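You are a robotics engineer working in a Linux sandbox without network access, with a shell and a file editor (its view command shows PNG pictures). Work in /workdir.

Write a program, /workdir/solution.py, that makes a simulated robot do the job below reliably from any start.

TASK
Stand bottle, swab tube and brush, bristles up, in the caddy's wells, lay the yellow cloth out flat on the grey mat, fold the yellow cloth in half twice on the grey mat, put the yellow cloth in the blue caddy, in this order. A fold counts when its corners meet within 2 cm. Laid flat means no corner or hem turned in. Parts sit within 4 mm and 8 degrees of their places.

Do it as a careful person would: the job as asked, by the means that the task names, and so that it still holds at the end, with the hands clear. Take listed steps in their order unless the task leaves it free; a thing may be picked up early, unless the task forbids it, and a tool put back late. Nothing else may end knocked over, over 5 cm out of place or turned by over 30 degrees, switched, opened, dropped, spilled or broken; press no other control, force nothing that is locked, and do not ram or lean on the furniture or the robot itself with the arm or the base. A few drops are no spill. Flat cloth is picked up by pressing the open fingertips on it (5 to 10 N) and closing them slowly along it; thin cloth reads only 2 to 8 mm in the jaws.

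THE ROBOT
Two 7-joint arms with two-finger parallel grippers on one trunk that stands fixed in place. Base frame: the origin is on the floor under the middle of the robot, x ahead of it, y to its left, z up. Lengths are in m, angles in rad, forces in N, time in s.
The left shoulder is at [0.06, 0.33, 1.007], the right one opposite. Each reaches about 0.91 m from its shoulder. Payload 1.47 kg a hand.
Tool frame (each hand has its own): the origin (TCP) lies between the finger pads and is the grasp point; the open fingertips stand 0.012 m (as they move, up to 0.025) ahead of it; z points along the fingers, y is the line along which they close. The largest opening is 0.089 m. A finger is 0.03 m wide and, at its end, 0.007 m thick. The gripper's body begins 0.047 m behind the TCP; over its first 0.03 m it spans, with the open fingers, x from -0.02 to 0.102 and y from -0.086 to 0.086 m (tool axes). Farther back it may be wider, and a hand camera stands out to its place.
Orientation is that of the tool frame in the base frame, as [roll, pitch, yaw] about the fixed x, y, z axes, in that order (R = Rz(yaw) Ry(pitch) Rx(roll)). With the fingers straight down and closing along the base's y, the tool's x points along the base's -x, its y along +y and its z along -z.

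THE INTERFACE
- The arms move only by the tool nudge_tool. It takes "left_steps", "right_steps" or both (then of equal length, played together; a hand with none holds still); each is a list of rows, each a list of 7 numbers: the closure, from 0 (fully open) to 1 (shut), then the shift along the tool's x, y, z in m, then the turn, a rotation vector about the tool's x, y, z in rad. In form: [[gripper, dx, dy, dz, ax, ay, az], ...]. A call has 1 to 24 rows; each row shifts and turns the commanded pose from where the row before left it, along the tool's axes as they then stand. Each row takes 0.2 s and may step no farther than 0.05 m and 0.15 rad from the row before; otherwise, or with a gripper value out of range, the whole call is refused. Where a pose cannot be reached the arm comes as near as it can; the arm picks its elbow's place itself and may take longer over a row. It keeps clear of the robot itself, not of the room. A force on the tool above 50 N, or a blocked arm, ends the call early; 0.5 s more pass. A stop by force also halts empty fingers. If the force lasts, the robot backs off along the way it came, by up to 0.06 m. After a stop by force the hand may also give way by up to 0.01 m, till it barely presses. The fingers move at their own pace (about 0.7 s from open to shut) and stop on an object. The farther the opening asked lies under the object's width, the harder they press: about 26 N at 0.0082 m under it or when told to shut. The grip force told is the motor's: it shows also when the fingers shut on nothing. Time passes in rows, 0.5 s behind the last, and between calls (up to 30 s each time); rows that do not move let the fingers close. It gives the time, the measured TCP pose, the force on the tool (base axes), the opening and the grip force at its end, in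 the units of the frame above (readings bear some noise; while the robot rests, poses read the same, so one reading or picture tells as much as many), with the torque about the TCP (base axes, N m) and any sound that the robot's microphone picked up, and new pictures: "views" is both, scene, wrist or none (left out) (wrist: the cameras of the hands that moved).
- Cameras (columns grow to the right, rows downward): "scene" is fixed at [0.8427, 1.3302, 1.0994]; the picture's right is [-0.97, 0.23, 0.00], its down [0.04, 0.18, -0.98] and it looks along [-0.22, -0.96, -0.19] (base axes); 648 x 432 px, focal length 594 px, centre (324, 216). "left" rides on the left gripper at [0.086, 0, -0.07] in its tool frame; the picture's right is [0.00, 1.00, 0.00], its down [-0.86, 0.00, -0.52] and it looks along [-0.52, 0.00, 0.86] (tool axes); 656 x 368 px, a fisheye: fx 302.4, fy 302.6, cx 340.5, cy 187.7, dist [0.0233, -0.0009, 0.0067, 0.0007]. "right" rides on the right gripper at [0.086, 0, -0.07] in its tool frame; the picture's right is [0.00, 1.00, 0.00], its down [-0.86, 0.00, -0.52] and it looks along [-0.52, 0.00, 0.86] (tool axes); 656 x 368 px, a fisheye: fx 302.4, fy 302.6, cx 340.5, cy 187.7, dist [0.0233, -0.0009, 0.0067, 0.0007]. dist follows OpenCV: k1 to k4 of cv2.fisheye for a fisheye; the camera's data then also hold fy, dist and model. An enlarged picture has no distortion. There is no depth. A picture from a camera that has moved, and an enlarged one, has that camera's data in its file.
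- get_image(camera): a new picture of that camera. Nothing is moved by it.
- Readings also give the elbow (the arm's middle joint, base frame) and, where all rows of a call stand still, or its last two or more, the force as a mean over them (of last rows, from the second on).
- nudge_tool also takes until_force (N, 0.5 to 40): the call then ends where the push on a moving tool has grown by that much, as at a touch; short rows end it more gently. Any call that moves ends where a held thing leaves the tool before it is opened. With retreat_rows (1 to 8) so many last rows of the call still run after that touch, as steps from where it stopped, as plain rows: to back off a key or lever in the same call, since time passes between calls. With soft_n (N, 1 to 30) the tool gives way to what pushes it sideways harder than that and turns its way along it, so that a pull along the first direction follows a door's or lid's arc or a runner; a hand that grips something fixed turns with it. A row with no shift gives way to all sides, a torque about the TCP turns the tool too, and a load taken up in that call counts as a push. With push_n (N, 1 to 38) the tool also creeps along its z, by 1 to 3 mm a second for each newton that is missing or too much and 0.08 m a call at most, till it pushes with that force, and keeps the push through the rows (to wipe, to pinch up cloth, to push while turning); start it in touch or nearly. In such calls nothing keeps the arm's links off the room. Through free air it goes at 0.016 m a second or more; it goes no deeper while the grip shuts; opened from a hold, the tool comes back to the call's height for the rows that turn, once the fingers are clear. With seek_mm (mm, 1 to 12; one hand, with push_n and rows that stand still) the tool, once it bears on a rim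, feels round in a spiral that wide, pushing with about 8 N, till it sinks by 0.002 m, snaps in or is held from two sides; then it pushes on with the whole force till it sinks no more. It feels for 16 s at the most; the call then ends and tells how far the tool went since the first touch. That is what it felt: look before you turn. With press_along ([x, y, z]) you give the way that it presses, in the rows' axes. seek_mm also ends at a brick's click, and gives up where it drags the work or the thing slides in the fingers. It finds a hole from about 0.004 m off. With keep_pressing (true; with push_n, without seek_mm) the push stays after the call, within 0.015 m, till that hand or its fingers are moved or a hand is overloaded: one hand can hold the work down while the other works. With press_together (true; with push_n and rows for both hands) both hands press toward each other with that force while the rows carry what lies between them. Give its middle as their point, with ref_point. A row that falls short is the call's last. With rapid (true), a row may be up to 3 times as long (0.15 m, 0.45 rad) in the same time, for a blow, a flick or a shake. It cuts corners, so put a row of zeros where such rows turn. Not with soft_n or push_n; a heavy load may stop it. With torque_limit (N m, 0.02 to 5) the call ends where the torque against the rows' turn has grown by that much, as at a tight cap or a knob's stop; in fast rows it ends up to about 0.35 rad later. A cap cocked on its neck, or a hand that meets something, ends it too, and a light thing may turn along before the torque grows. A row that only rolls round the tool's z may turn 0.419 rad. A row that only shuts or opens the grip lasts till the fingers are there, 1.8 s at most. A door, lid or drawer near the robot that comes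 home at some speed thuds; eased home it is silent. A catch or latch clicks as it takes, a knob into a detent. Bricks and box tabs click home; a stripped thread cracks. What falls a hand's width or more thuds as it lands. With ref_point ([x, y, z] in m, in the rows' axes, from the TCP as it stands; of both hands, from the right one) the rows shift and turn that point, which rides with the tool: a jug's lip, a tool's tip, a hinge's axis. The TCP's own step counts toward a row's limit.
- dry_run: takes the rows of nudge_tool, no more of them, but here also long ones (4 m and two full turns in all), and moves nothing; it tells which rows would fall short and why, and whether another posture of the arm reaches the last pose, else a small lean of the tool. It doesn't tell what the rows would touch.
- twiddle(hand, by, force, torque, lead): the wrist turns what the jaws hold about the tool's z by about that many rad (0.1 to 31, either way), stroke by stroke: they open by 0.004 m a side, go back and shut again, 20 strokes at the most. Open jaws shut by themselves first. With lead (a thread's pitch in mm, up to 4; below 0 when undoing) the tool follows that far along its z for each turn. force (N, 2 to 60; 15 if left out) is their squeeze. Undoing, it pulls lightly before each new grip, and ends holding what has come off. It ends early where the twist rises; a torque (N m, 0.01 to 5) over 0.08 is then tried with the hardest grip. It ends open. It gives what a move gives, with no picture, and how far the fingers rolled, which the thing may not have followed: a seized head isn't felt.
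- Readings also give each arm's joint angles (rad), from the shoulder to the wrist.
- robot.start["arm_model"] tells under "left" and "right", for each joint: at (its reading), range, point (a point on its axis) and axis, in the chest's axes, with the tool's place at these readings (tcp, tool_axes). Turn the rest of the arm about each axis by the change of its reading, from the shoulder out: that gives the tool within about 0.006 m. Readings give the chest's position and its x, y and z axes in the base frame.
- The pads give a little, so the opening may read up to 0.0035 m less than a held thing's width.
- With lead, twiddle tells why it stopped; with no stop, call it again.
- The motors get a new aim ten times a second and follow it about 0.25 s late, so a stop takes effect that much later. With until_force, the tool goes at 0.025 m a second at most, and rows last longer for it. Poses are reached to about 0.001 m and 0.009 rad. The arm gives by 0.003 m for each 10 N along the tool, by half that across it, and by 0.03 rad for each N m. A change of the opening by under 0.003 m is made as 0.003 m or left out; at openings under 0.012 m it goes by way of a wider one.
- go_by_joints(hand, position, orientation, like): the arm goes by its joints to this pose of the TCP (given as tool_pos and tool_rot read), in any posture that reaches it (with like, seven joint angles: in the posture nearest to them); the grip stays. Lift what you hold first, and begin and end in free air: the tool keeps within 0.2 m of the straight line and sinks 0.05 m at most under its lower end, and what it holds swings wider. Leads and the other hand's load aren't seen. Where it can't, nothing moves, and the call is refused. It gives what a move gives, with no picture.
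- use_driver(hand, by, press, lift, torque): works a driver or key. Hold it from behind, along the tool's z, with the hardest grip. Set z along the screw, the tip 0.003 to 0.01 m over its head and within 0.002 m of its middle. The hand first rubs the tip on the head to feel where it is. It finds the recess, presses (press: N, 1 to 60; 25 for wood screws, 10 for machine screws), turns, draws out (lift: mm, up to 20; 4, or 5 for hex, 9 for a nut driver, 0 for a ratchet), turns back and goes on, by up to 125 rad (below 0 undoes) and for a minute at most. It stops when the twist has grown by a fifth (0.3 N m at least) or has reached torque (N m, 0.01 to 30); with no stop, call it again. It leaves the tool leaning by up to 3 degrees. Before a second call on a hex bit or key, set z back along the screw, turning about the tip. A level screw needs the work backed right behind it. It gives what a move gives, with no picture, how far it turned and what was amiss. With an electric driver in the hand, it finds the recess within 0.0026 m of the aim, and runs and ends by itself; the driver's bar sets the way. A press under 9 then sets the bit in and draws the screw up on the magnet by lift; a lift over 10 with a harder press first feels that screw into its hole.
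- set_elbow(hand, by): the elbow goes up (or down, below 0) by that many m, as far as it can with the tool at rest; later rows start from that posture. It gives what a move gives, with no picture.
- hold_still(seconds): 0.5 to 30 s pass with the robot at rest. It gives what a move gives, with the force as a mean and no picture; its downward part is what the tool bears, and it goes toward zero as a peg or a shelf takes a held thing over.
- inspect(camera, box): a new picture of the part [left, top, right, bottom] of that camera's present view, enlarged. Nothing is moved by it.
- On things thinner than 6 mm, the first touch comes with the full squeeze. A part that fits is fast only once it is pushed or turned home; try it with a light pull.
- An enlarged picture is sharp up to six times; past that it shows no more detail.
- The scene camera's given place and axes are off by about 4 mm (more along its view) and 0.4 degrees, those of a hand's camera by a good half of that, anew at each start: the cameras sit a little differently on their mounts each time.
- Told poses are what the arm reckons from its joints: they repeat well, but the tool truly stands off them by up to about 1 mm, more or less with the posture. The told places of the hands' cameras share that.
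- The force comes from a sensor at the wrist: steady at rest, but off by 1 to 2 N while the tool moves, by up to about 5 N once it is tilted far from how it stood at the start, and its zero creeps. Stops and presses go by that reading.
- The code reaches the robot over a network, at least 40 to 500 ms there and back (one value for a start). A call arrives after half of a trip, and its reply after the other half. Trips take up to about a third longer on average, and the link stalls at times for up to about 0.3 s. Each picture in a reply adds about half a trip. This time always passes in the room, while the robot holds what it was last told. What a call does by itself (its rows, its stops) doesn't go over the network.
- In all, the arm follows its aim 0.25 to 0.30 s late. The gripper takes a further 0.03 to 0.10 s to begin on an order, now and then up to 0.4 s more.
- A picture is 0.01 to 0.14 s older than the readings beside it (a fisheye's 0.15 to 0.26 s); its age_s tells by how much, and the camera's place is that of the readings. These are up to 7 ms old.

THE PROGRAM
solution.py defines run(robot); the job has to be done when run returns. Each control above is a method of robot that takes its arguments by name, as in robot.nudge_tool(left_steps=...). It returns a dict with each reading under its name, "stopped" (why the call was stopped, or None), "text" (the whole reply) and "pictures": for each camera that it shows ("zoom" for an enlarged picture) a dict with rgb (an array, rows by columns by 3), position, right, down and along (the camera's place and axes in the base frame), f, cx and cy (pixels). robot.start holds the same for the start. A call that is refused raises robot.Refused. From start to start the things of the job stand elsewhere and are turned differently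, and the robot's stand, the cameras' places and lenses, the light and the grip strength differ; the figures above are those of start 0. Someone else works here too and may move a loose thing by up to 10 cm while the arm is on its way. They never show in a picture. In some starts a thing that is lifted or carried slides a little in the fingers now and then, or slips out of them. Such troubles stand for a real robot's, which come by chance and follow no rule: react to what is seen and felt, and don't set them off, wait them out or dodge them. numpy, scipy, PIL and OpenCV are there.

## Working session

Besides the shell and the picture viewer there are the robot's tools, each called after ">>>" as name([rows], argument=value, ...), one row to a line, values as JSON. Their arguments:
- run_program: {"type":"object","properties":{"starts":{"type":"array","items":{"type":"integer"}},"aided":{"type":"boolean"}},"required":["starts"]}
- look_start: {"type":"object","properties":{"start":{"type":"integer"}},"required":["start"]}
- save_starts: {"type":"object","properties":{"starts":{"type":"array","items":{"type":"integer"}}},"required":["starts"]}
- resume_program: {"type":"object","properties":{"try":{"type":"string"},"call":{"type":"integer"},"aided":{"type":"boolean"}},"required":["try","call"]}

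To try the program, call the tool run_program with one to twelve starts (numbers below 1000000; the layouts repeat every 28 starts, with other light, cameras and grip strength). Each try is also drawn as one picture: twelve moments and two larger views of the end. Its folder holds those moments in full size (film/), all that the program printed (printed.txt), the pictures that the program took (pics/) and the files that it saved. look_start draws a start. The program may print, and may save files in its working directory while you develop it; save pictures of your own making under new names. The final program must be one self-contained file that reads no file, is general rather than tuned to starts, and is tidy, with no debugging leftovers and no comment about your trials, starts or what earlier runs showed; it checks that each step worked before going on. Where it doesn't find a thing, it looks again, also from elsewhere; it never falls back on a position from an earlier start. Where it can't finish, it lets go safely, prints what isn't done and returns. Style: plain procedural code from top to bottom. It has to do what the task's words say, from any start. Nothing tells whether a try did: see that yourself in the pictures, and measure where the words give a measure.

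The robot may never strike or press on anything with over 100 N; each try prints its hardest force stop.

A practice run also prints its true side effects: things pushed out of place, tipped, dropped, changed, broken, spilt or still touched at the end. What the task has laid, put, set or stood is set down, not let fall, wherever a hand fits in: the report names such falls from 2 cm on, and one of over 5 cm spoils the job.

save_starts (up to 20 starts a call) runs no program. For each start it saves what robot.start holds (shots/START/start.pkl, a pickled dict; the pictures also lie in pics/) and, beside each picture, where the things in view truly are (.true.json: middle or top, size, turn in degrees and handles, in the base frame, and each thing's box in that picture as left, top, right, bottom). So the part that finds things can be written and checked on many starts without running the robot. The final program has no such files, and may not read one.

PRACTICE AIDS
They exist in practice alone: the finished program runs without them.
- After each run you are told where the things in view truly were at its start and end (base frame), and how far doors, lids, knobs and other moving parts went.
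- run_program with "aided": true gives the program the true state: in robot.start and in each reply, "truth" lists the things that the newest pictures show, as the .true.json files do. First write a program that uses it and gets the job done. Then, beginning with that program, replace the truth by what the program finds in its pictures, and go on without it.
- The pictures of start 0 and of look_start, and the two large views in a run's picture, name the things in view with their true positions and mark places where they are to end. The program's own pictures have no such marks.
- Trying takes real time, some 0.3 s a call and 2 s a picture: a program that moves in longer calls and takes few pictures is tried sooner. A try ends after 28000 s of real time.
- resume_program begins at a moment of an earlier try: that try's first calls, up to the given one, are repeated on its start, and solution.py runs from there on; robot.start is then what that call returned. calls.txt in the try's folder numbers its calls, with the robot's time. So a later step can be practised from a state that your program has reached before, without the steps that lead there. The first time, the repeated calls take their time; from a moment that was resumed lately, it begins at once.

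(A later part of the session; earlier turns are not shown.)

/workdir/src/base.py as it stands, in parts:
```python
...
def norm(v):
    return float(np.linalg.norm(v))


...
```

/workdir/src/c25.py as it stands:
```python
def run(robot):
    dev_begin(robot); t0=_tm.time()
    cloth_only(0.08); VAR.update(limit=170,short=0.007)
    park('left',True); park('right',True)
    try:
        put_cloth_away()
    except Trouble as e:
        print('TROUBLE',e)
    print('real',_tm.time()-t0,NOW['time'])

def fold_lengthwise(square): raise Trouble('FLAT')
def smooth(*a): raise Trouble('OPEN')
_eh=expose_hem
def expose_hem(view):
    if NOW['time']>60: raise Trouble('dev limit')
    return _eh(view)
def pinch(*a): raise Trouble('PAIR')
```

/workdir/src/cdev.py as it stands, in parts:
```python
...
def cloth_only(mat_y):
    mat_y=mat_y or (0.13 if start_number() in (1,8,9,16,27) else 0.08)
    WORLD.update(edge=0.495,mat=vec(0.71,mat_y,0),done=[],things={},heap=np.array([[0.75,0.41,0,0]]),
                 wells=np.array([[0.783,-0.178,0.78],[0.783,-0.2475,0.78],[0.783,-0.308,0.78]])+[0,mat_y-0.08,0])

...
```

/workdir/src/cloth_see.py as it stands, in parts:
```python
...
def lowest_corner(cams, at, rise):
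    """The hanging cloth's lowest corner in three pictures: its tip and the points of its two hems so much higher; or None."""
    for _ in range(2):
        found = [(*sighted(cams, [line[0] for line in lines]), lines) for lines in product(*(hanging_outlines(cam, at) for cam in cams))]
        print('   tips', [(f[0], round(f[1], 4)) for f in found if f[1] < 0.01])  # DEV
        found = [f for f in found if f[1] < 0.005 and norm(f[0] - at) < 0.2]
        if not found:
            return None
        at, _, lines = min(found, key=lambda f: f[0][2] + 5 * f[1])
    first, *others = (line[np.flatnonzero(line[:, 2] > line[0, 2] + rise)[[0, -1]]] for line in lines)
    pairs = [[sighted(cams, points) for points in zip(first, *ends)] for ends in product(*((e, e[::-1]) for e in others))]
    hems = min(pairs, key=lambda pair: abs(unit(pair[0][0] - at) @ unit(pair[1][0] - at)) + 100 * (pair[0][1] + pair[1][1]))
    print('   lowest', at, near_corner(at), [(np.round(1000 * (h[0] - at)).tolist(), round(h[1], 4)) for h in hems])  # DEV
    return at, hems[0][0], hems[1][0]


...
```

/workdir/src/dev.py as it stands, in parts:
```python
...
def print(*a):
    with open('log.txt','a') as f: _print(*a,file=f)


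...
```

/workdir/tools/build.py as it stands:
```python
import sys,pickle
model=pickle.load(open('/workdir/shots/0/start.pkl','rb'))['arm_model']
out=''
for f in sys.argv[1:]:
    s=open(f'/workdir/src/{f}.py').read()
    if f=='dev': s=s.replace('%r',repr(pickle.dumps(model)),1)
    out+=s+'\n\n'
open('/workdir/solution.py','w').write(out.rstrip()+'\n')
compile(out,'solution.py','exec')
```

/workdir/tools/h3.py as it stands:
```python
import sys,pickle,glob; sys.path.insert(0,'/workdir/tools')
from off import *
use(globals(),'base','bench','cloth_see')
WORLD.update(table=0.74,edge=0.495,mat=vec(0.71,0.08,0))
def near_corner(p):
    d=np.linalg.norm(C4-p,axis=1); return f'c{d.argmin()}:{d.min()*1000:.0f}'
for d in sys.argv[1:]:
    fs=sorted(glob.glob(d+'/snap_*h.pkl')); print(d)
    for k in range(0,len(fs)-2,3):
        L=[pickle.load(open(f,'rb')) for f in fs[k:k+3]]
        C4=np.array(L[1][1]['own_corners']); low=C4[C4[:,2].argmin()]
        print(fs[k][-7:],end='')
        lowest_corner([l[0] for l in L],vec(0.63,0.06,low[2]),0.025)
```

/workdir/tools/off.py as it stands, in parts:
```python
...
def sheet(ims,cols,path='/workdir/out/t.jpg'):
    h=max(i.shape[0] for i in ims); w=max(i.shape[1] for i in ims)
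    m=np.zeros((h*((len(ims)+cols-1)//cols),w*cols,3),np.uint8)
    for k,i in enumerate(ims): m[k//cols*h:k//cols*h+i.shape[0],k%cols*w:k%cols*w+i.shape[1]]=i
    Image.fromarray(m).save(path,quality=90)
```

View /workdir/out/t.jpg

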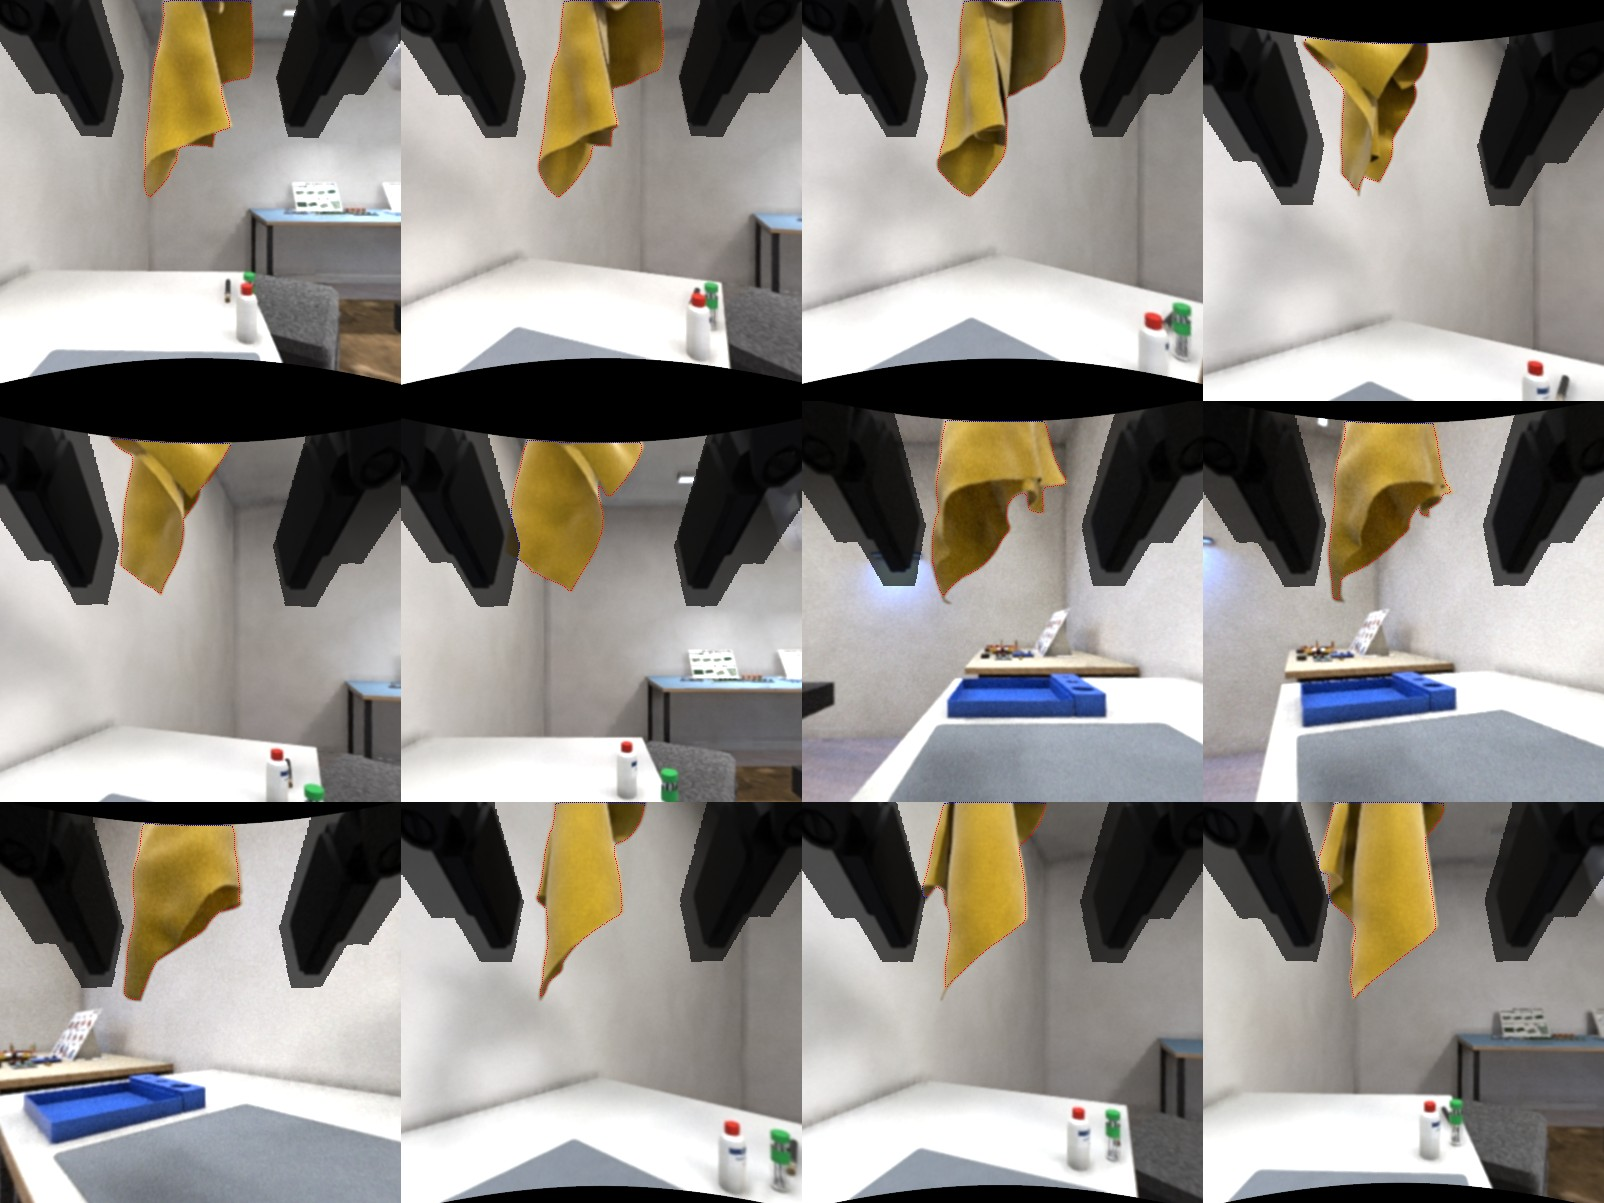

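```bash
cd /workdir; python3 - <<'EOF'
import sys; sys.path.insert(0,'tools')
from off import *
ims=[np.array(Image.open(f).convert('RGB').resize((720,480))) for f in ['runs/075_start2/sv_01.png','runs/075_start2/sv_02.png']]
sheet(ims,2)
EOF
grep -n "handed" -A3 runs/075_start2/printed.txt | cut -c1-300; sed -n 298,306p src/cloth_move.py
```

```text
    if swing_level(both(0.17, 0.3)):
        cl('doubled'); show('doubled'); print(span, NOW["left_joint angles"], NOW["right_joint angles"])  # DEV
        draw([both(*spot) for spot in ((0.26, 0.28), (0.26, 0.235), (0.2, 0.175), (0.12, 0.11), (0.04, 0.045), (0, 0.025))], 0.02)


def lay_out(away):
    """Hang the cloth taut from both hands and lay it on the mat, the held edge ending on the near side or, with away, the far side."""
    ahead, turn = 1 if away else -1, WORLD["mat"][2]
    middle, across = (fingertips("left") + fingertips("right"))[:2] / 2, (fingertips("left") - fingertips("right"))[:2]
```

View /workdir/out/t.jpg

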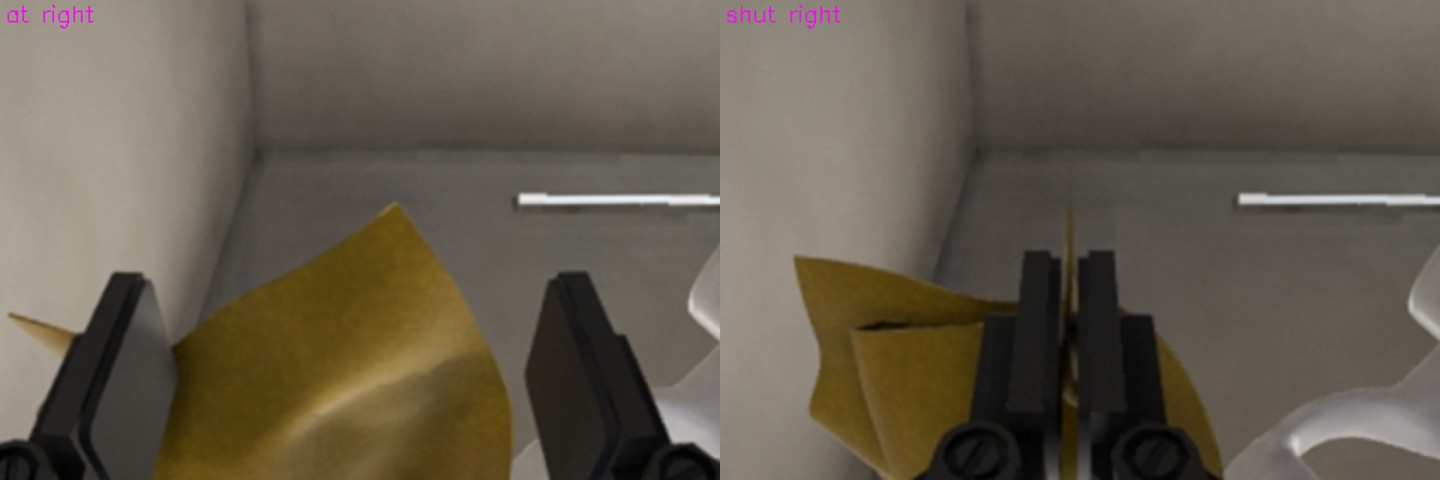

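```bash
cd /workdir; python3 - <<'EOF'
s=open('src/cloth_see.py').read()
s=s.replace('if f[1] < 0.005 and norm(f[0] - at) < 0.2]','if f[1] < 0.011 and norm(f[0] - at) < 0.2]')
s=s.replace("key=lambda f: f[0][2] + 5 * f[1])","key=lambda f: f[0][2] + 2 * f[1])")
s=s.replace("        print('   tips', [(f[0], round(f[1], 4)) for f in found if f[1] < 0.01])  # DEV\n","")
open('src/cloth_see.py','w').write(s)
s=open('src/c25.py').read()
s=s.replace('cloth_only(0.08)','cloth_only(0)')
open('src/c25.py','w').write(s)
EOF
python3 tools/h3.py runs/075_start{2,5,11,15} | cut -c1-220; python3 tools/build.py base bench items cloth_see cloth_move dev cdev c25
```

```text
runs/075_start2
02h.pkl   lowest [0.6563 0.0256 1.0832] c1:8 [([52.0, 18.0, 38.0], 0.0071), ([-12.0, 22.0, 30.0], 0.0069)]
05h.pkl   lowest [0.6225 0.0208 1.0735] c1:6 [([27.0, -32.0, 20.0], 0.0041), ([-14.0, 11.0, 27.0], 0.0022)]
08h.pkl   lowest [0.5982 0.0058 0.9241] c3:9 [([-22.0, 23.0, 20.0], 0.0027), ([24.0, 12.0, 25.0], 0.0054)]
11h.pkl   lowest [0.568  0.0403 0.9218] c3:10 [([-5.0, 32.0, 20.0], 0.0059), ([24.0, -66.0, 39.0], 0.0048)]
14h.pkl   lowest [0.5721 0.0437 0.9185] c3:8 [([7.0, -41.0, 34.0], 0.0059), ([1.0, 37.0, 20.0], 0.0037)]
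17h.pkl   lowest [0.5736 0.0511 0.9193] c3:14 [([-5.0, 30.0, 20.0], 0.0069), ([24.0, -73.0, 40.0], 0.0051)]
20h.pkl   lowest [0.5741 0.0544 0.9194] c3:15 [([23.0, -69.0, 39.0], 0.0062), ([-6.0, 29.0, 20.0], 0.0073)]
runs/075_start5
02h.pkl   lowest [0.6687 0.0181 1.0413] c1:11 [([3.0, 3.0, 27.0], 0.0061), ([-29.0, -0.0, 24.0], 0.0054)]
05h.pkl   lowest [0.6295 0.0039 1.0293] c1:6 [([23.0, 15.0, 28.0], 0.0019), ([-30.0, 13.0, 25.0], 0.0007)]
08h.pkl   lowest [0.599  0.0134 1.0223] c1:4 [([29.0, 4.0, 26.0], 0.0021), ([-16.0, 27.0, 28.0], 0.0005)]
11h.pkl   lowest [ 0.672  -0.0041  1.0426] c1:11 [([4.0, 9.0, 27.0], 0.0077), ([-24.0, 16.0, 25.0], 0.0064)]
14h.pkl   lowest [0.6534 0.0035 1.0385] c1:10 [([13.0, 12.0, 28.0], 0.0083), ([-30.0, 8.0, 25.0], 0.0053)]
runs/075_start11
02h.pkl   lowest [0.686  0.0311 1.081 ] c1:8 [([-18.0, -26.0, 18.0], 0.0114), ([74.0, 167.0, 73.0], 0.0089)]
05h.pkl   lowest [0.6669 0.0094 1.071 ] c1:2 [([29.0, 0.0, 30.0], 0.0043), ([-21.0, 3.0, 24.0], 0.0016)]
08h.pkl   lowest [0.6459 0.0023 1.0648] c1:2 [([35.0, -7.0, 29.0], 0.0038), ([-19.0, 9.0, 25.0], 0.0016)]
11h.pkl   lowest [0.6783 0.0444 1.0778] c1:10 [([38.0, 60.0, 32.0], 0.0075), ([-17.0, -10.0, 24.0], 0.0064)]
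14h.pkl   lowest [0.6798 0.0236 1.0765] c1:6 [([30.0, 16.0, 28.0], 0.0068), ([-19.0, 5.0, 26.0], 0.0053)]
runs/075_start15
02h.pkl05h.pkl   lowest [0.6753 0.0291 1.0506] c1:10 [([2.0, 1.0, 26.0], 0.0077), ([-49.0, -5.0, 21.0], 0.0057)]
08h.pkl   lowest [0.6799 0.0703 1.039 ] c1:4 [([5.0, -20.0, 27.0], 0.0009), ([-28.0, 27.0, 26.0], 0.0006)]
11h.pkl   lowest [0.6847 0.0424 1.0486] c1:5 [([-6.0, -16.0, 25.0], 0.0008), ([-36.0, -2.0, 24.0], 0.0073)]
14h.pkl   lowest [0.6352 0.0018 1.0518] c0:17 [([47.0, 38.0, 27.0], 0.0071), ([-10.0, 20.0, 23.0], 0.0066)]
```

```bash
cd /workdir; python3 - <<'EOF'
s=open('src/cloth_see.py').read()
s=s.replace("    first, *others = (line[np.flatnonzero(line[:, 2] > line[0, 2] + rise)[[0, -1]]] for line in lines)",
"    at[2] = min(line[0, 2] for line in lines)\n    first, *others = (line[np.flatnonzero(line[:, 2] > at[2] + rise)[[0, -1]]] for line in lines)")
open('src/cloth_see.py','w').write(s)
EOF
python3 tools/h3.py runs/075_start{2,5,11,15} | cut -c1-220; python3 tools/build.py base bench items cloth_see cloth_move dev cdev c25
```

```text
runs/075_start2
02h.pkl   lowest [0.6563 0.0256 1.0813] c1:6 [([52.0, 18.0, 38.0], 0.0041), ([-12.0, 19.0, 30.0], 0.006)]
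05h.pkl   lowest [0.6225 0.0208 1.0732] c1:6 [([26.0, -32.0, 20.0], 0.0044), ([-14.0, 11.0, 27.0], 0.0022)]
08h.pkl   lowest [0.5982 0.0058 0.9218] c3:8 [([-22.0, 25.0, 21.0], 0.0008), ([26.0, -7.0, 28.0], 0.0015)]
11h.pkl   lowest [0.568  0.0403 0.9184] c3:10 [([-4.0, 30.0, 21.0], 0.0052), ([14.0, -39.0, 34.0], 0.0029)]
14h.pkl   lowest [0.5721 0.0437 0.9166] c3:7 [([3.0, -33.0, 33.0], 0.0035), ([1.0, 36.0, 20.0], 0.0034)]
17h.pkl   lowest [0.5736 0.0511 0.9161] c3:14 [([1.0, 27.0, 21.0], 0.002), ([6.0, -42.0, 33.0], 0.0068)]
20h.pkl   lowest [0.5741 0.0544 0.916 ] c3:14 [([5.0, -40.0, 33.0], 0.0075), ([0.0, 26.0, 21.0], 0.0014)]
runs/075_start5
02h.pkl   lowest [0.6687 0.0181 1.037 ] c1:8 [([-30.0, -21.0, 22.0], 0.0014), ([11.0, 26.0, 29.0], 0.0053)]
05h.pkl   lowest [0.6295 0.0039 1.0282] c1:5 [([23.0, 14.0, 28.0], 0.0011), ([-30.0, 9.0, 25.0], 0.0017)]
08h.pkl   lowest [0.599  0.0134 1.0215] c1:3 [([30.0, 5.0, 27.0], 0.0007), ([-16.0, 23.0, 26.0], 0.0013)]
11h.pkl   lowest [ 0.672  -0.0041  1.0387] c1:8 [([18.0, 41.0, 30.0], 0.0085), ([-27.0, -12.0, 23.0], 0.0012)]
14h.pkl   lowest [0.6534 0.0035 1.0332] c1:7 [([13.0, 10.0, 27.0], 0.0014), ([-30.0, -7.0, 24.0], 0.001)]
runs/075_start11
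02h.pkl   lowest [0.686  0.0311 1.0748] c1:2 [([22.0, 13.0, 32.0], 0.0025), ([-19.0, -7.0, 22.0], 0.0005)]
05h.pkl   lowest [0.6669 0.0094 1.0702] c1:1 [([29.0, 1.0, 30.0], 0.0028), ([-22.0, -0.0, 23.0], 0.0015)]
08h.pkl   lowest [0.6459 0.0023 1.0643] c1:2 [([35.0, -7.0, 28.0], 0.0036), ([-19.0, 7.0, 25.0], 0.0021)]
11h.pkl   lowest [0.6783 0.0444 1.0714] c1:4 [([31.0, 40.0, 29.0], 0.0005), ([-16.0, -13.0, 24.0], 0.0009)]
14h.pkl   lowest [0.6798 0.0236 1.0729] c1:2 [([30.0, 17.0, 28.0], 0.0016), ([-20.0, -3.0, 25.0], 0.0009)]
runs/075_start15
02h.pkl05h.pkl   lowest [0.6753 0.0291 1.0458] c1:6 [([2.0, 0.0, 26.0], 0.0035), ([-18.0, 30.0, 28.0], 0.0122)]
08h.pkl   lowest [0.6799 0.0703 1.0386] c1:3 [([5.0, -20.0, 26.0], 0.0011), ([-29.0, 24.0, 26.0], 0.0003)]
11h.pkl   lowest [0.6847 0.0424 1.0481] c1:5 [([-6.0, -16.0, 25.0], 0.0011), ([-35.0, -1.0, 24.0], 0.007)]
14h.pkl   lowest [0.6352 0.0018 1.0455] c0:19 [([42.0, 33.0, 27.0], 0.0029), ([-6.0, 23.0, 24.0], 0.0011)]
```

>>> run_program(starts=[2,5,11,13,15,17,19,20,21,23])

```text
start 2: the program crashed; ended at 0 s after 0 calls; force stops 0; side effects: none; picture: runs/076_start2/film.png
truly, at the start (base frame, m): flux cleaner bottle middle [0.576, 0.331, 0.79], turned -107.0 degrees; swab tube middle [0.517, 0.233, 0.784], turned -88.0 degrees; flux brush middle [0.563, 0.466, 0.747], turned 175.0 degrees; yellow cloth middle [0.773, 0.434, 0.76], its own corners [[0.787, 0.468, 0.741], [0.857, 0.396, 0.769], [0.834, 0.377, 0.784], [0.643, 0.454, 0.741]], 28% lying open; grey mat top [0.71, 0.08, 0.742], turned -90.0 degrees; blue caddy top [0.647, -0.24, 0.744], turned -90.0 degrees; blue caddy middle [0.675, -0.24, 0.76], turned -90.0 degrees
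truly, at the end (base frame, m): flux cleaner bottle middle [0.576, 0.331, 0.79], turned -107.0 degrees; swab tube middle [0.517, 0.233, 0.784], turned -88.0 degrees; flux brush middle [0.563, 0.466, 0.747], turned 175.0 degrees; yellow cloth middle [0.773, 0.434, 0.76], its own corners [[0.787, 0.468, 0.741], [0.857, 0.396, 0.769], [0.834, 0.377, 0.784], [0.643, 0.454, 0.741]], 28% lying open; grey mat top [0.71, 0.08, 0.742], turned -90.0 degrees; blue caddy top [0.647, -0.24, 0.744], turned -90.0 degrees; blue caddy middle [0.675, -0.24, 0.76], turned -90.0 degrees
Traceback (most recent call last):
  File "solution.py", line 1856, in run
    cloth_only(0); VAR.update(limit=170,short=0.007)
    ~~~~~~~~~~^^^
  File "solution.py", line 1822, in cloth_only
    mat_y=mat_y or (0.13 if start_number() in (1,8,9,16,27) else 0.08)
                            ~~~~~~~~~~~~^^
  File "solution.py", line 1834, in start_number
    c=np.array(truth('cloth')['centre'][:2])*1000
               ~~~~~~~~~~~~~~^^^^^^^^^^
TypeError: 'NoneType' object is not subscriptable

start 5: the program crashed; ended at 0 s after 0 calls; force stops 0; side effects: none; picture: runs/076_start5/film.png
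truly, at the start (base frame, m): flux cleaner bottle middle [0.588, 0.319, 0.79], turned -92.0 degrees; swab tube middle [0.53, 0.367, 0.784], turned 91.0 degrees; flux brush middle [0.529, 0.479, 0.747], turned 174.0 degrees; yellow cloth middle [0.767, 0.403, 0.759], its own corners [[0.784, 0.443, 0.741], [0.841, 0.381, 0.757], [0.837, 0.345, 0.767], [0.653, 0.42, 0.741]], 29% lying open; grey mat top [0.71, 0.08, 0.742], turned -90.0 degrees; blue caddy top [0.647, -0.24, 0.744], turned -90.0 degrees; blue caddy middle [0.675, -0.24, 0.76], turned -90.0 degrees
truly, at the end (base frame, m): flux cleaner bottle middle [0.588, 0.319, 0.79], turned -92.0 degrees; swab tube middle [0.53, 0.367, 0.784], turned 91.0 degrees; flux brush middle [0.529, 0.479, 0.747], turned 174.0 degrees; yellow cloth middle [0.767, 0.403, 0.759], its own corners [[0.784, 0.443, 0.741], [0.841, 0.381, 0.757], [0.837, 0.345, 0.767], [0.653, 0.42, 0.741]], 29% lying open; grey mat top [0.71, 0.08, 0.742], turned -90.0 degrees; blue caddy top [0.647, -0.24, 0.744], turned -90.0 degrees; blue caddy middle [0.675, -0.24, 0.76], turned -90.0 degrees
Traceback (most recent call last):
  File "solution.py", line 1856, in run
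    cloth_only(0); VAR.update(limit=170,short=0.007)
    ~~~~~~~~~~^^^
  File "solution.py", line 1822, in cloth_only
    mat_y=mat_y or (0.13 if start_number() in (1,8,9,16,27) else 0.08)
                            ~~~~~~~~~~~~^^
  File "solution.py", line 1834, in start_number
    c=np.array(truth('cloth')['centre'][:2])*1000
               ~~~~~~~~~~~~~~^^^^^^^^^^
TypeError: 'NoneType' object is not subscriptable

start 11: the program crashed; ended at 0 s after 0 calls; force stops 0; side effects: none; picture: runs/076_start11/film.png
truly, at the start (base frame, m): flux cleaner bottle middle [0.548, 0.312, 0.79], turned 16.0 degrees; swab tube middle [0.701, 0.574, 0.784], turned -40.0 degrees; flux brush middle [0.544, 0.473, 0.747], turned 171.0 degrees; yellow cloth middle [0.774, 0.381, 0.759], its own corners [[0.803, 0.418, 0.741], [0.856, 0.328, 0.741], [0.83, 0.313, 0.746], [0.647, 0.42, 0.741]], 29% lying open; grey mat top [0.71, 0.08, 0.742], turned -90.0 degrees; blue caddy top [0.647, -0.24, 0.744], turned -90.0 degrees; blue caddy middle [0.675, -0.24, 0.76], turned -90.0 degrees
truly, at the end (base frame, m): flux cleaner bottle middle [0.548, 0.312, 0.79], turned 16.0 degrees; swab tube middle [0.701, 0.574, 0.784], turned -40.0 degrees; flux brush middle [0.544, 0.473, 0.747], turned 171.0 degrees; yellow cloth middle [0.774, 0.381, 0.759], its own corners [[0.803, 0.418, 0.741], [0.856, 0.328, 0.741], [0.83, 0.313, 0.746], [0.647, 0.42, 0.741]], 29% lying open; grey mat top [0.71, 0.08, 0.742], turned -90.0 degrees; blue caddy top [0.647, -0.24, 0.744], turned -90.0 degrees; blue caddy middle [0.675, -0.24, 0.76], turned -90.0 degrees
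Traceback (most recent call last):
  File "solution.py", line 1856, in run
    cloth_only(0); VAR.update(limit=170,short=0.007)
    ~~~~~~~~~~^^^
  File "solution.py", line 1822, in cloth_only
    mat_y=mat_y or (0.13 if start_number() in (1,8,9,16,27) else 0.08)
                            ~~~~~~~~~~~~^^
  File "solution.py", line 1834, in start_number
    c=np.array(truth('cloth')['centre'][:2])*1000
               ~~~~~~~~~~~~~~^^^^^^^^^^
TypeError: 'NoneType' object is not subscriptable

start 13: the program crashed; ended at 0 s after 0 calls; force stops 0; side effects: none; picture: runs/076_start13/film.png
truly, at the start (base frame, m): flux cleaner bottle middle [0.569, 0.348, 0.79], turned -158.0 degrees; swab tube middle [0.678, 0.542, 0.784], turned 126.0 degrees; flux brush middle [0.57, 0.518, 0.747], turned -179.0 degrees; yellow cloth middle [0.772, 0.382, 0.758], its own corners [[0.809, 0.399, 0.741], [0.841, 0.312, 0.741], [0.821, 0.309, 0.755], [0.645, 0.448, 0.741]], 31% lying open; grey mat top [0.71, 0.08, 0.742], turned -90.0 degrees; blue caddy top [0.647, -0.24, 0.744], turned -90.0 degrees
truly, at the end (base frame, m): flux cleaner bottle middle [0.569, 0.348, 0.79], turned -158.0 degrees; swab tube middle [0.678, 0.542, 0.784], turned 126.0 degrees; flux brush middle [0.57, 0.518, 0.747], turned -179.0 degrees; yellow cloth middle [0.772, 0.382, 0.758], its own corners [[0.809, 0.399, 0.741], [0.841, 0.312, 0.741], [0.821, 0.309, 0.755], [0.645, 0.448, 0.741]], 31% lying open; grey mat top [0.71, 0.08, 0.742], turned -90.0 degrees; blue caddy top [0.647, -0.24, 0.744], turned -90.0 degrees
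Traceback (most recent call last):
  File "solution.py", line 1856, in run
    cloth_only(0); VAR.update(limit=170,short=0.007)
    ~~~~~~~~~~^^^
  File "solution.py", line 1822, in cloth_only
    mat_y=mat_y or (0.13 if start_number() in (1,8,9,16,27) else 0.08)
                            ~~~~~~~~~~~~^^
  File "solution.py", line 1834, in start_number
    c=np.array(truth('cloth')['centre'][:2])*1000
               ~~~~~~~~~~~~~~^^^^^^^^^^
TypeError: 'NoneType' object is not subscriptable

start 15: the program crashed; ended at 0 s after 0 calls; force stops 0; side effects: none; picture: runs/076_start15/film.png
truly, at the start (base frame, m): flux cleaner bottle middle [0.559, 0.315, 0.79], turned -172.0 degrees; swab tube middle [0.637, 0.544, 0.784], turned -3.0 degrees; flux brush middle [0.547, 0.441, 0.747], turned 171.0 degrees; yellow cloth middle [0.788, 0.373, 0.755], its own corners [[0.828, 0.393, 0.741], [0.864, 0.334, 0.758], [0.84, 0.307, 0.767], [0.66, 0.429, 0.741]], 30% lying open; grey mat top [0.71, 0.08, 0.742], turned -90.0 degrees; blue caddy top [0.647, -0.24, 0.744], turned -90.0 degrees; blue caddy middle [0.675, -0.24, 0.76], turned -90.0 degrees
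truly, at the end (base frame, m): flux cleaner bottle middle [0.559, 0.315, 0.79], turned -172.0 degrees; swab tube middle [0.637, 0.544, 0.784], turned -3.0 degrees; flux brush middle [0.547, 0.441, 0.747], turned 171.0 degrees; yellow cloth middle [0.788, 0.373, 0.755], its own corners [[0.828, 0.393, 0.741], [0.864, 0.334, 0.758], [0.84, 0.307, 0.767], [0.66, 0.429, 0.741]], 30% lying open; grey mat top [0.71, 0.08, 0.742], turned -90.0 degrees; blue caddy top [0.647, -0.24, 0.744], turned -90.0 degrees; blue caddy middle [0.675, -0.24, 0.76], turned -90.0 degrees
Traceback (most recent call last):
  File "solution.py", line 1856, in run
    cloth_only(0); VAR.update(limit=170,short=0.007)
    ~~~~~~~~~~^^^
  File "solution.py", line 1822, in cloth_only
    mat_y=mat_y or (0.13 if start_number() in (1,8,9,16,27) else 0.08)
                            ~~~~~~~~~~~~^^
  File "solution.py", line 1834, in start_number
    c=np.array(truth('cloth')['centre'][:2])*1000
               ~~~~~~~~~~~~~~^^^^^^^^^^
TypeError: 'NoneType' object is not subscriptable

start 17: the program crashed; ended at 0 s after 0 calls; force stops 0; side effects: none; picture: runs/076_start17/film.png
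truly, at the start (base frame, m): flux cleaner bottle middle [0.534, 0.322, 0.79], turned -93.0 degrees; swab tube middle [0.685, 0.515, 0.784], turned 132.0 degrees; flux brush middle [0.545, 0.502, 0.747], turned -174.0 degrees; yellow cloth middle [0.791, 0.38, 0.758], its own corners [[0.821, 0.419, 0.741], [0.863, 0.35, 0.759], [0.851, 0.314, 0.761], [0.666, 0.437, 0.741]], 30% lying open; grey mat top [0.71, 0.08, 0.742], turned -90.0 degrees; blue caddy top [0.647, -0.24, 0.744], turned -90.0 degrees
truly, at the end (base frame, m): flux cleaner bottle middle [0.534, 0.322, 0.79], turned -93.0 degrees; swab tube middle [0.685, 0.515, 0.784], turned 132.0 degrees; flux brush middle [0.545, 0.502, 0.747], turned -174.0 degrees; yellow cloth middle [0.791, 0.38, 0.758], its own corners [[0.821, 0.419, 0.741], [0.863, 0.35, 0.759], [0.851, 0.314, 0.761], [0.666, 0.437, 0.741]], 30% lying open; grey mat top [0.71, 0.08, 0.742], turned -90.0 degrees; blue caddy top [0.647, -0.24, 0.744], turned -90.0 degrees
Traceback (most recent call last):
  File "solution.py", line 1856, in run
    cloth_only(0); VAR.update(limit=170,short=0.007)
    ~~~~~~~~~~^^^
  File "solution.py", line 1822, in cloth_only
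    mat_y=mat_y or (0.13 if start_number() in (1,8,9,16,27) else 0.08)
                            ~~~~~~~~~~~~^^
  File "solution.py", line 1834, in start_number
    c=np.array(truth('cloth')['centre'][:2])*1000
               ~~~~~~~~~~~~~~^^^^^^^^^^
TypeError: 'NoneType' object is not subscriptable

start 19: the program crashed; ended at 0 s after 0 calls; force stops 0; side effects: none; picture: runs/076_start19/film.png
truly, at the start (base frame, m): flux cleaner bottle middle [0.567, 0.319, 0.79], turned -39.0 degrees; swab tube middle [0.614, 0.52, 0.784], turned -151.0 degrees; flux brush middle [0.562, 0.501, 0.747], turned 175.0 degrees; yellow cloth middle [0.752, 0.379, 0.758], its own corners [[0.773, 0.412, 0.741], [0.834, 0.347, 0.742], [0.796, 0.315, 0.759], [0.623, 0.445, 0.741]], 31% lying open; grey mat top [0.71, 0.08, 0.742], turned -90.0 degrees; blue caddy top [0.647, -0.24, 0.744], turned -90.0 degrees; blue caddy middle [0.675, -0.24, 0.76], turned -90.0 degrees
truly, at the end (base frame, m): flux cleaner bottle middle [0.567, 0.319, 0.79], turned -39.0 degrees; swab tube middle [0.614, 0.52, 0.784], turned -151.0 degrees; flux brush middle [0.562, 0.501, 0.747], turned 175.0 degrees; yellow cloth middle [0.752, 0.379, 0.758], its own corners [[0.773, 0.412, 0.741], [0.834, 0.347, 0.742], [0.796, 0.315, 0.759], [0.623, 0.445, 0.741]], 31% lying open; grey mat top [0.71, 0.08, 0.742], turned -90.0 degrees; blue caddy top [0.647, -0.24, 0.744], turned -90.0 degrees; blue caddy middle [0.675, -0.24, 0.76], turned -90.0 degrees
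Traceback (most recent call last):
  File "solution.py", line 1856, in run
    cloth_only(0); VAR.update(limit=170,short=0.007)
    ~~~~~~~~~~^^^
  File "solution.py", line 1822, in cloth_only
    mat_y=mat_y or (0.13 if start_number() in (1,8,9,16,27) else 0.08)
                            ~~~~~~~~~~~~^^
  File "solution.py", line 1834, in start_number
    c=np.array(truth('cloth')['centre'][:2])*1000
               ~~~~~~~~~~~~~~^^^^^^^^^^
TypeError: 'NoneType' object is not subscriptable

start 20: the program crashed; ended at 0 s after 0 calls; force stops 0; side effects: none; picture: runs/076_start20/film.png
truly, at the start (base frame, m): flux cleaner bottle middle [0.569, 0.31, 0.79], turned 80.0 degrees; swab tube middle [0.545, 0.384, 0.784], turned -84.0 degrees; flux brush middle [0.545, 0.483, 0.747], turned -168.0 degrees; yellow cloth middle [0.749, 0.373, 0.76], its own corners [[0.779, 0.406, 0.741], [0.839, 0.322, 0.759], [0.807, 0.309, 0.748], [0.627, 0.417, 0.741]], 28% lying open; grey mat top [0.71, 0.08, 0.742], turned -90.0 degrees; blue caddy top [0.647, -0.24, 0.744], turned -90.0 degrees; blue caddy middle [0.675, -0.24, 0.76], turned -90.0 degrees
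truly, at the end (base frame, m): flux cleaner bottle middle [0.569, 0.31, 0.79], turned 80.0 degrees; swab tube middle [0.545, 0.384, 0.784], turned -84.0 degrees; flux brush middle [0.545, 0.483, 0.747], turned -168.0 degrees; yellow cloth middle [0.749, 0.373, 0.76], its own corners [[0.779, 0.406, 0.741], [0.839, 0.322, 0.759], [0.807, 0.309, 0.748], [0.627, 0.417, 0.741]], 28% lying open; grey mat top [0.71, 0.08, 0.742], turned -90.0 degrees; blue caddy top [0.647, -0.24, 0.744], turned -90.0 degrees; blue caddy middle [0.675, -0.24, 0.76], turned -90.0 degrees
Traceback (most recent call last):
  File "solution.py", line 1856, in run
    cloth_only(0); VAR.update(limit=170,short=0.007)
    ~~~~~~~~~~^^^
  File "solution.py", line 1822, in cloth_only
    mat_y=mat_y or (0.13 if start_number() in (1,8,9,16,27) else 0.08)
                            ~~~~~~~~~~~~^^
  File "solution.py", line 1834, in start_number
    c=np.array(truth('cloth')['centre'][:2])*1000
               ~~~~~~~~~~~~~~^^^^^^^^^^
TypeError: 'NoneType' object is not subscriptable

start 21: the program crashed; ended at 0 s after 0 calls; force stops 0; side effects: none; picture: runs/076_start21/film.png
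truly, at the start (base frame, m): flux cleaner bottle middle [0.544, 0.303, 0.79], turned -148.0 degrees; swab tube middle [0.524, 0.404, 0.784], turned 0.0 degrees; flux brush middle [0.562, 0.514, 0.747], turned -175.0 degrees; yellow cloth middle [0.754, 0.369, 0.758], its own corners [[0.78, 0.403, 0.741], [0.832, 0.339, 0.753], [0.798, 0.313, 0.786], [0.642, 0.447, 0.741]], 27% lying open; grey mat top [0.71, 0.08, 0.742], turned -90.0 degrees; blue caddy top [0.647, -0.24, 0.744], turned -90.0 degrees
truly, at the end (base frame, m): flux cleaner bottle middle [0.544, 0.303, 0.79], turned -148.0 degrees; swab tube middle [0.524, 0.404, 0.784], turned 0.0 degrees; flux brush middle [0.562, 0.514, 0.747], turned -175.0 degrees; yellow cloth middle [0.754, 0.369, 0.758], its own corners [[0.78, 0.403, 0.741], [0.832, 0.339, 0.753], [0.798, 0.313, 0.786], [0.642, 0.447, 0.741]], 27% lying open; grey mat top [0.71, 0.08, 0.742], turned -90.0 degrees; blue caddy top [0.647, -0.24, 0.744], turned -90.0 degrees
Traceback (most recent call last):
  File "solution.py", line 1856, in run
    cloth_only(0); VAR.update(limit=170,short=0.007)
    ~~~~~~~~~~^^^
  File "solution.py", line 1822, in cloth_only
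    mat_y=mat_y or (0.13 if start_number() in (1,8,9,16,27) else 0.08)
                            ~~~~~~~~~~~~^^
  File "solution.py", line 1834, in start_number
    c=np.array(truth('cloth')['centre'][:2])*1000
               ~~~~~~~~~~~~~~^^^^^^^^^^
TypeError: 'NoneType' object is not subscriptable

start 23: the program crashed; ended at 0 s after 0 calls; force stops 0; side effects: none; picture: runs/076_start23/film.png
truly, at the start (base frame, m): flux cleaner bottle middle [0.543, 0.302, 0.79], turned -72.0 degrees; swab tube middle [0.636, 0.575, 0.784], turned -17.0 degrees; flux brush middle [0.567, 0.484, 0.747], turned -176.0 degrees; yellow cloth middle [0.769, 0.402, 0.759], its own corners [[0.804, 0.424, 0.741], [0.843, 0.36, 0.757], [0.829, 0.351, 0.785], [0.643, 0.467, 0.741]], 28% lying open; grey mat top [0.71, 0.08, 0.742], turned -90.0 degrees; blue caddy top [0.647, -0.24, 0.744], turned -90.0 degrees
truly, at the end (base frame, m): flux cleaner bottle middle [0.543, 0.302, 0.79], turned -72.0 degrees; swab tube middle [0.636, 0.575, 0.784], turned -17.0 degrees; flux brush middle [0.567, 0.484, 0.747], turned -176.0 degrees; yellow cloth middle [0.769, 0.402, 0.759], its own corners [[0.804, 0.424, 0.741], [0.843, 0.36, 0.757], [0.829, 0.351, 0.785], [0.643, 0.467, 0.741]], 28% lying open; grey mat top [0.71, 0.08, 0.742], turned -90.0 degrees; blue caddy top [0.647, -0.24, 0.744], turned -90.0 degrees
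Traceback (most recent call last):
  File "solution.py", line 1856, in run
    cloth_only(0); VAR.update(limit=170,short=0.007)
    ~~~~~~~~~~^^^
  File "solution.py", line 1822, in cloth_only
    mat_y=mat_y or (0.13 if start_number() in (1,8,9,16,27) else 0.08)
                            ~~~~~~~~~~~~^^
  File "solution.py", line 1834, in start_number
    c=np.array(truth('cloth')['centre'][:2])*1000
               ~~~~~~~~~~~~~~^^^^^^^^^^
TypeError: 'NoneType' object is not subscriptable
```

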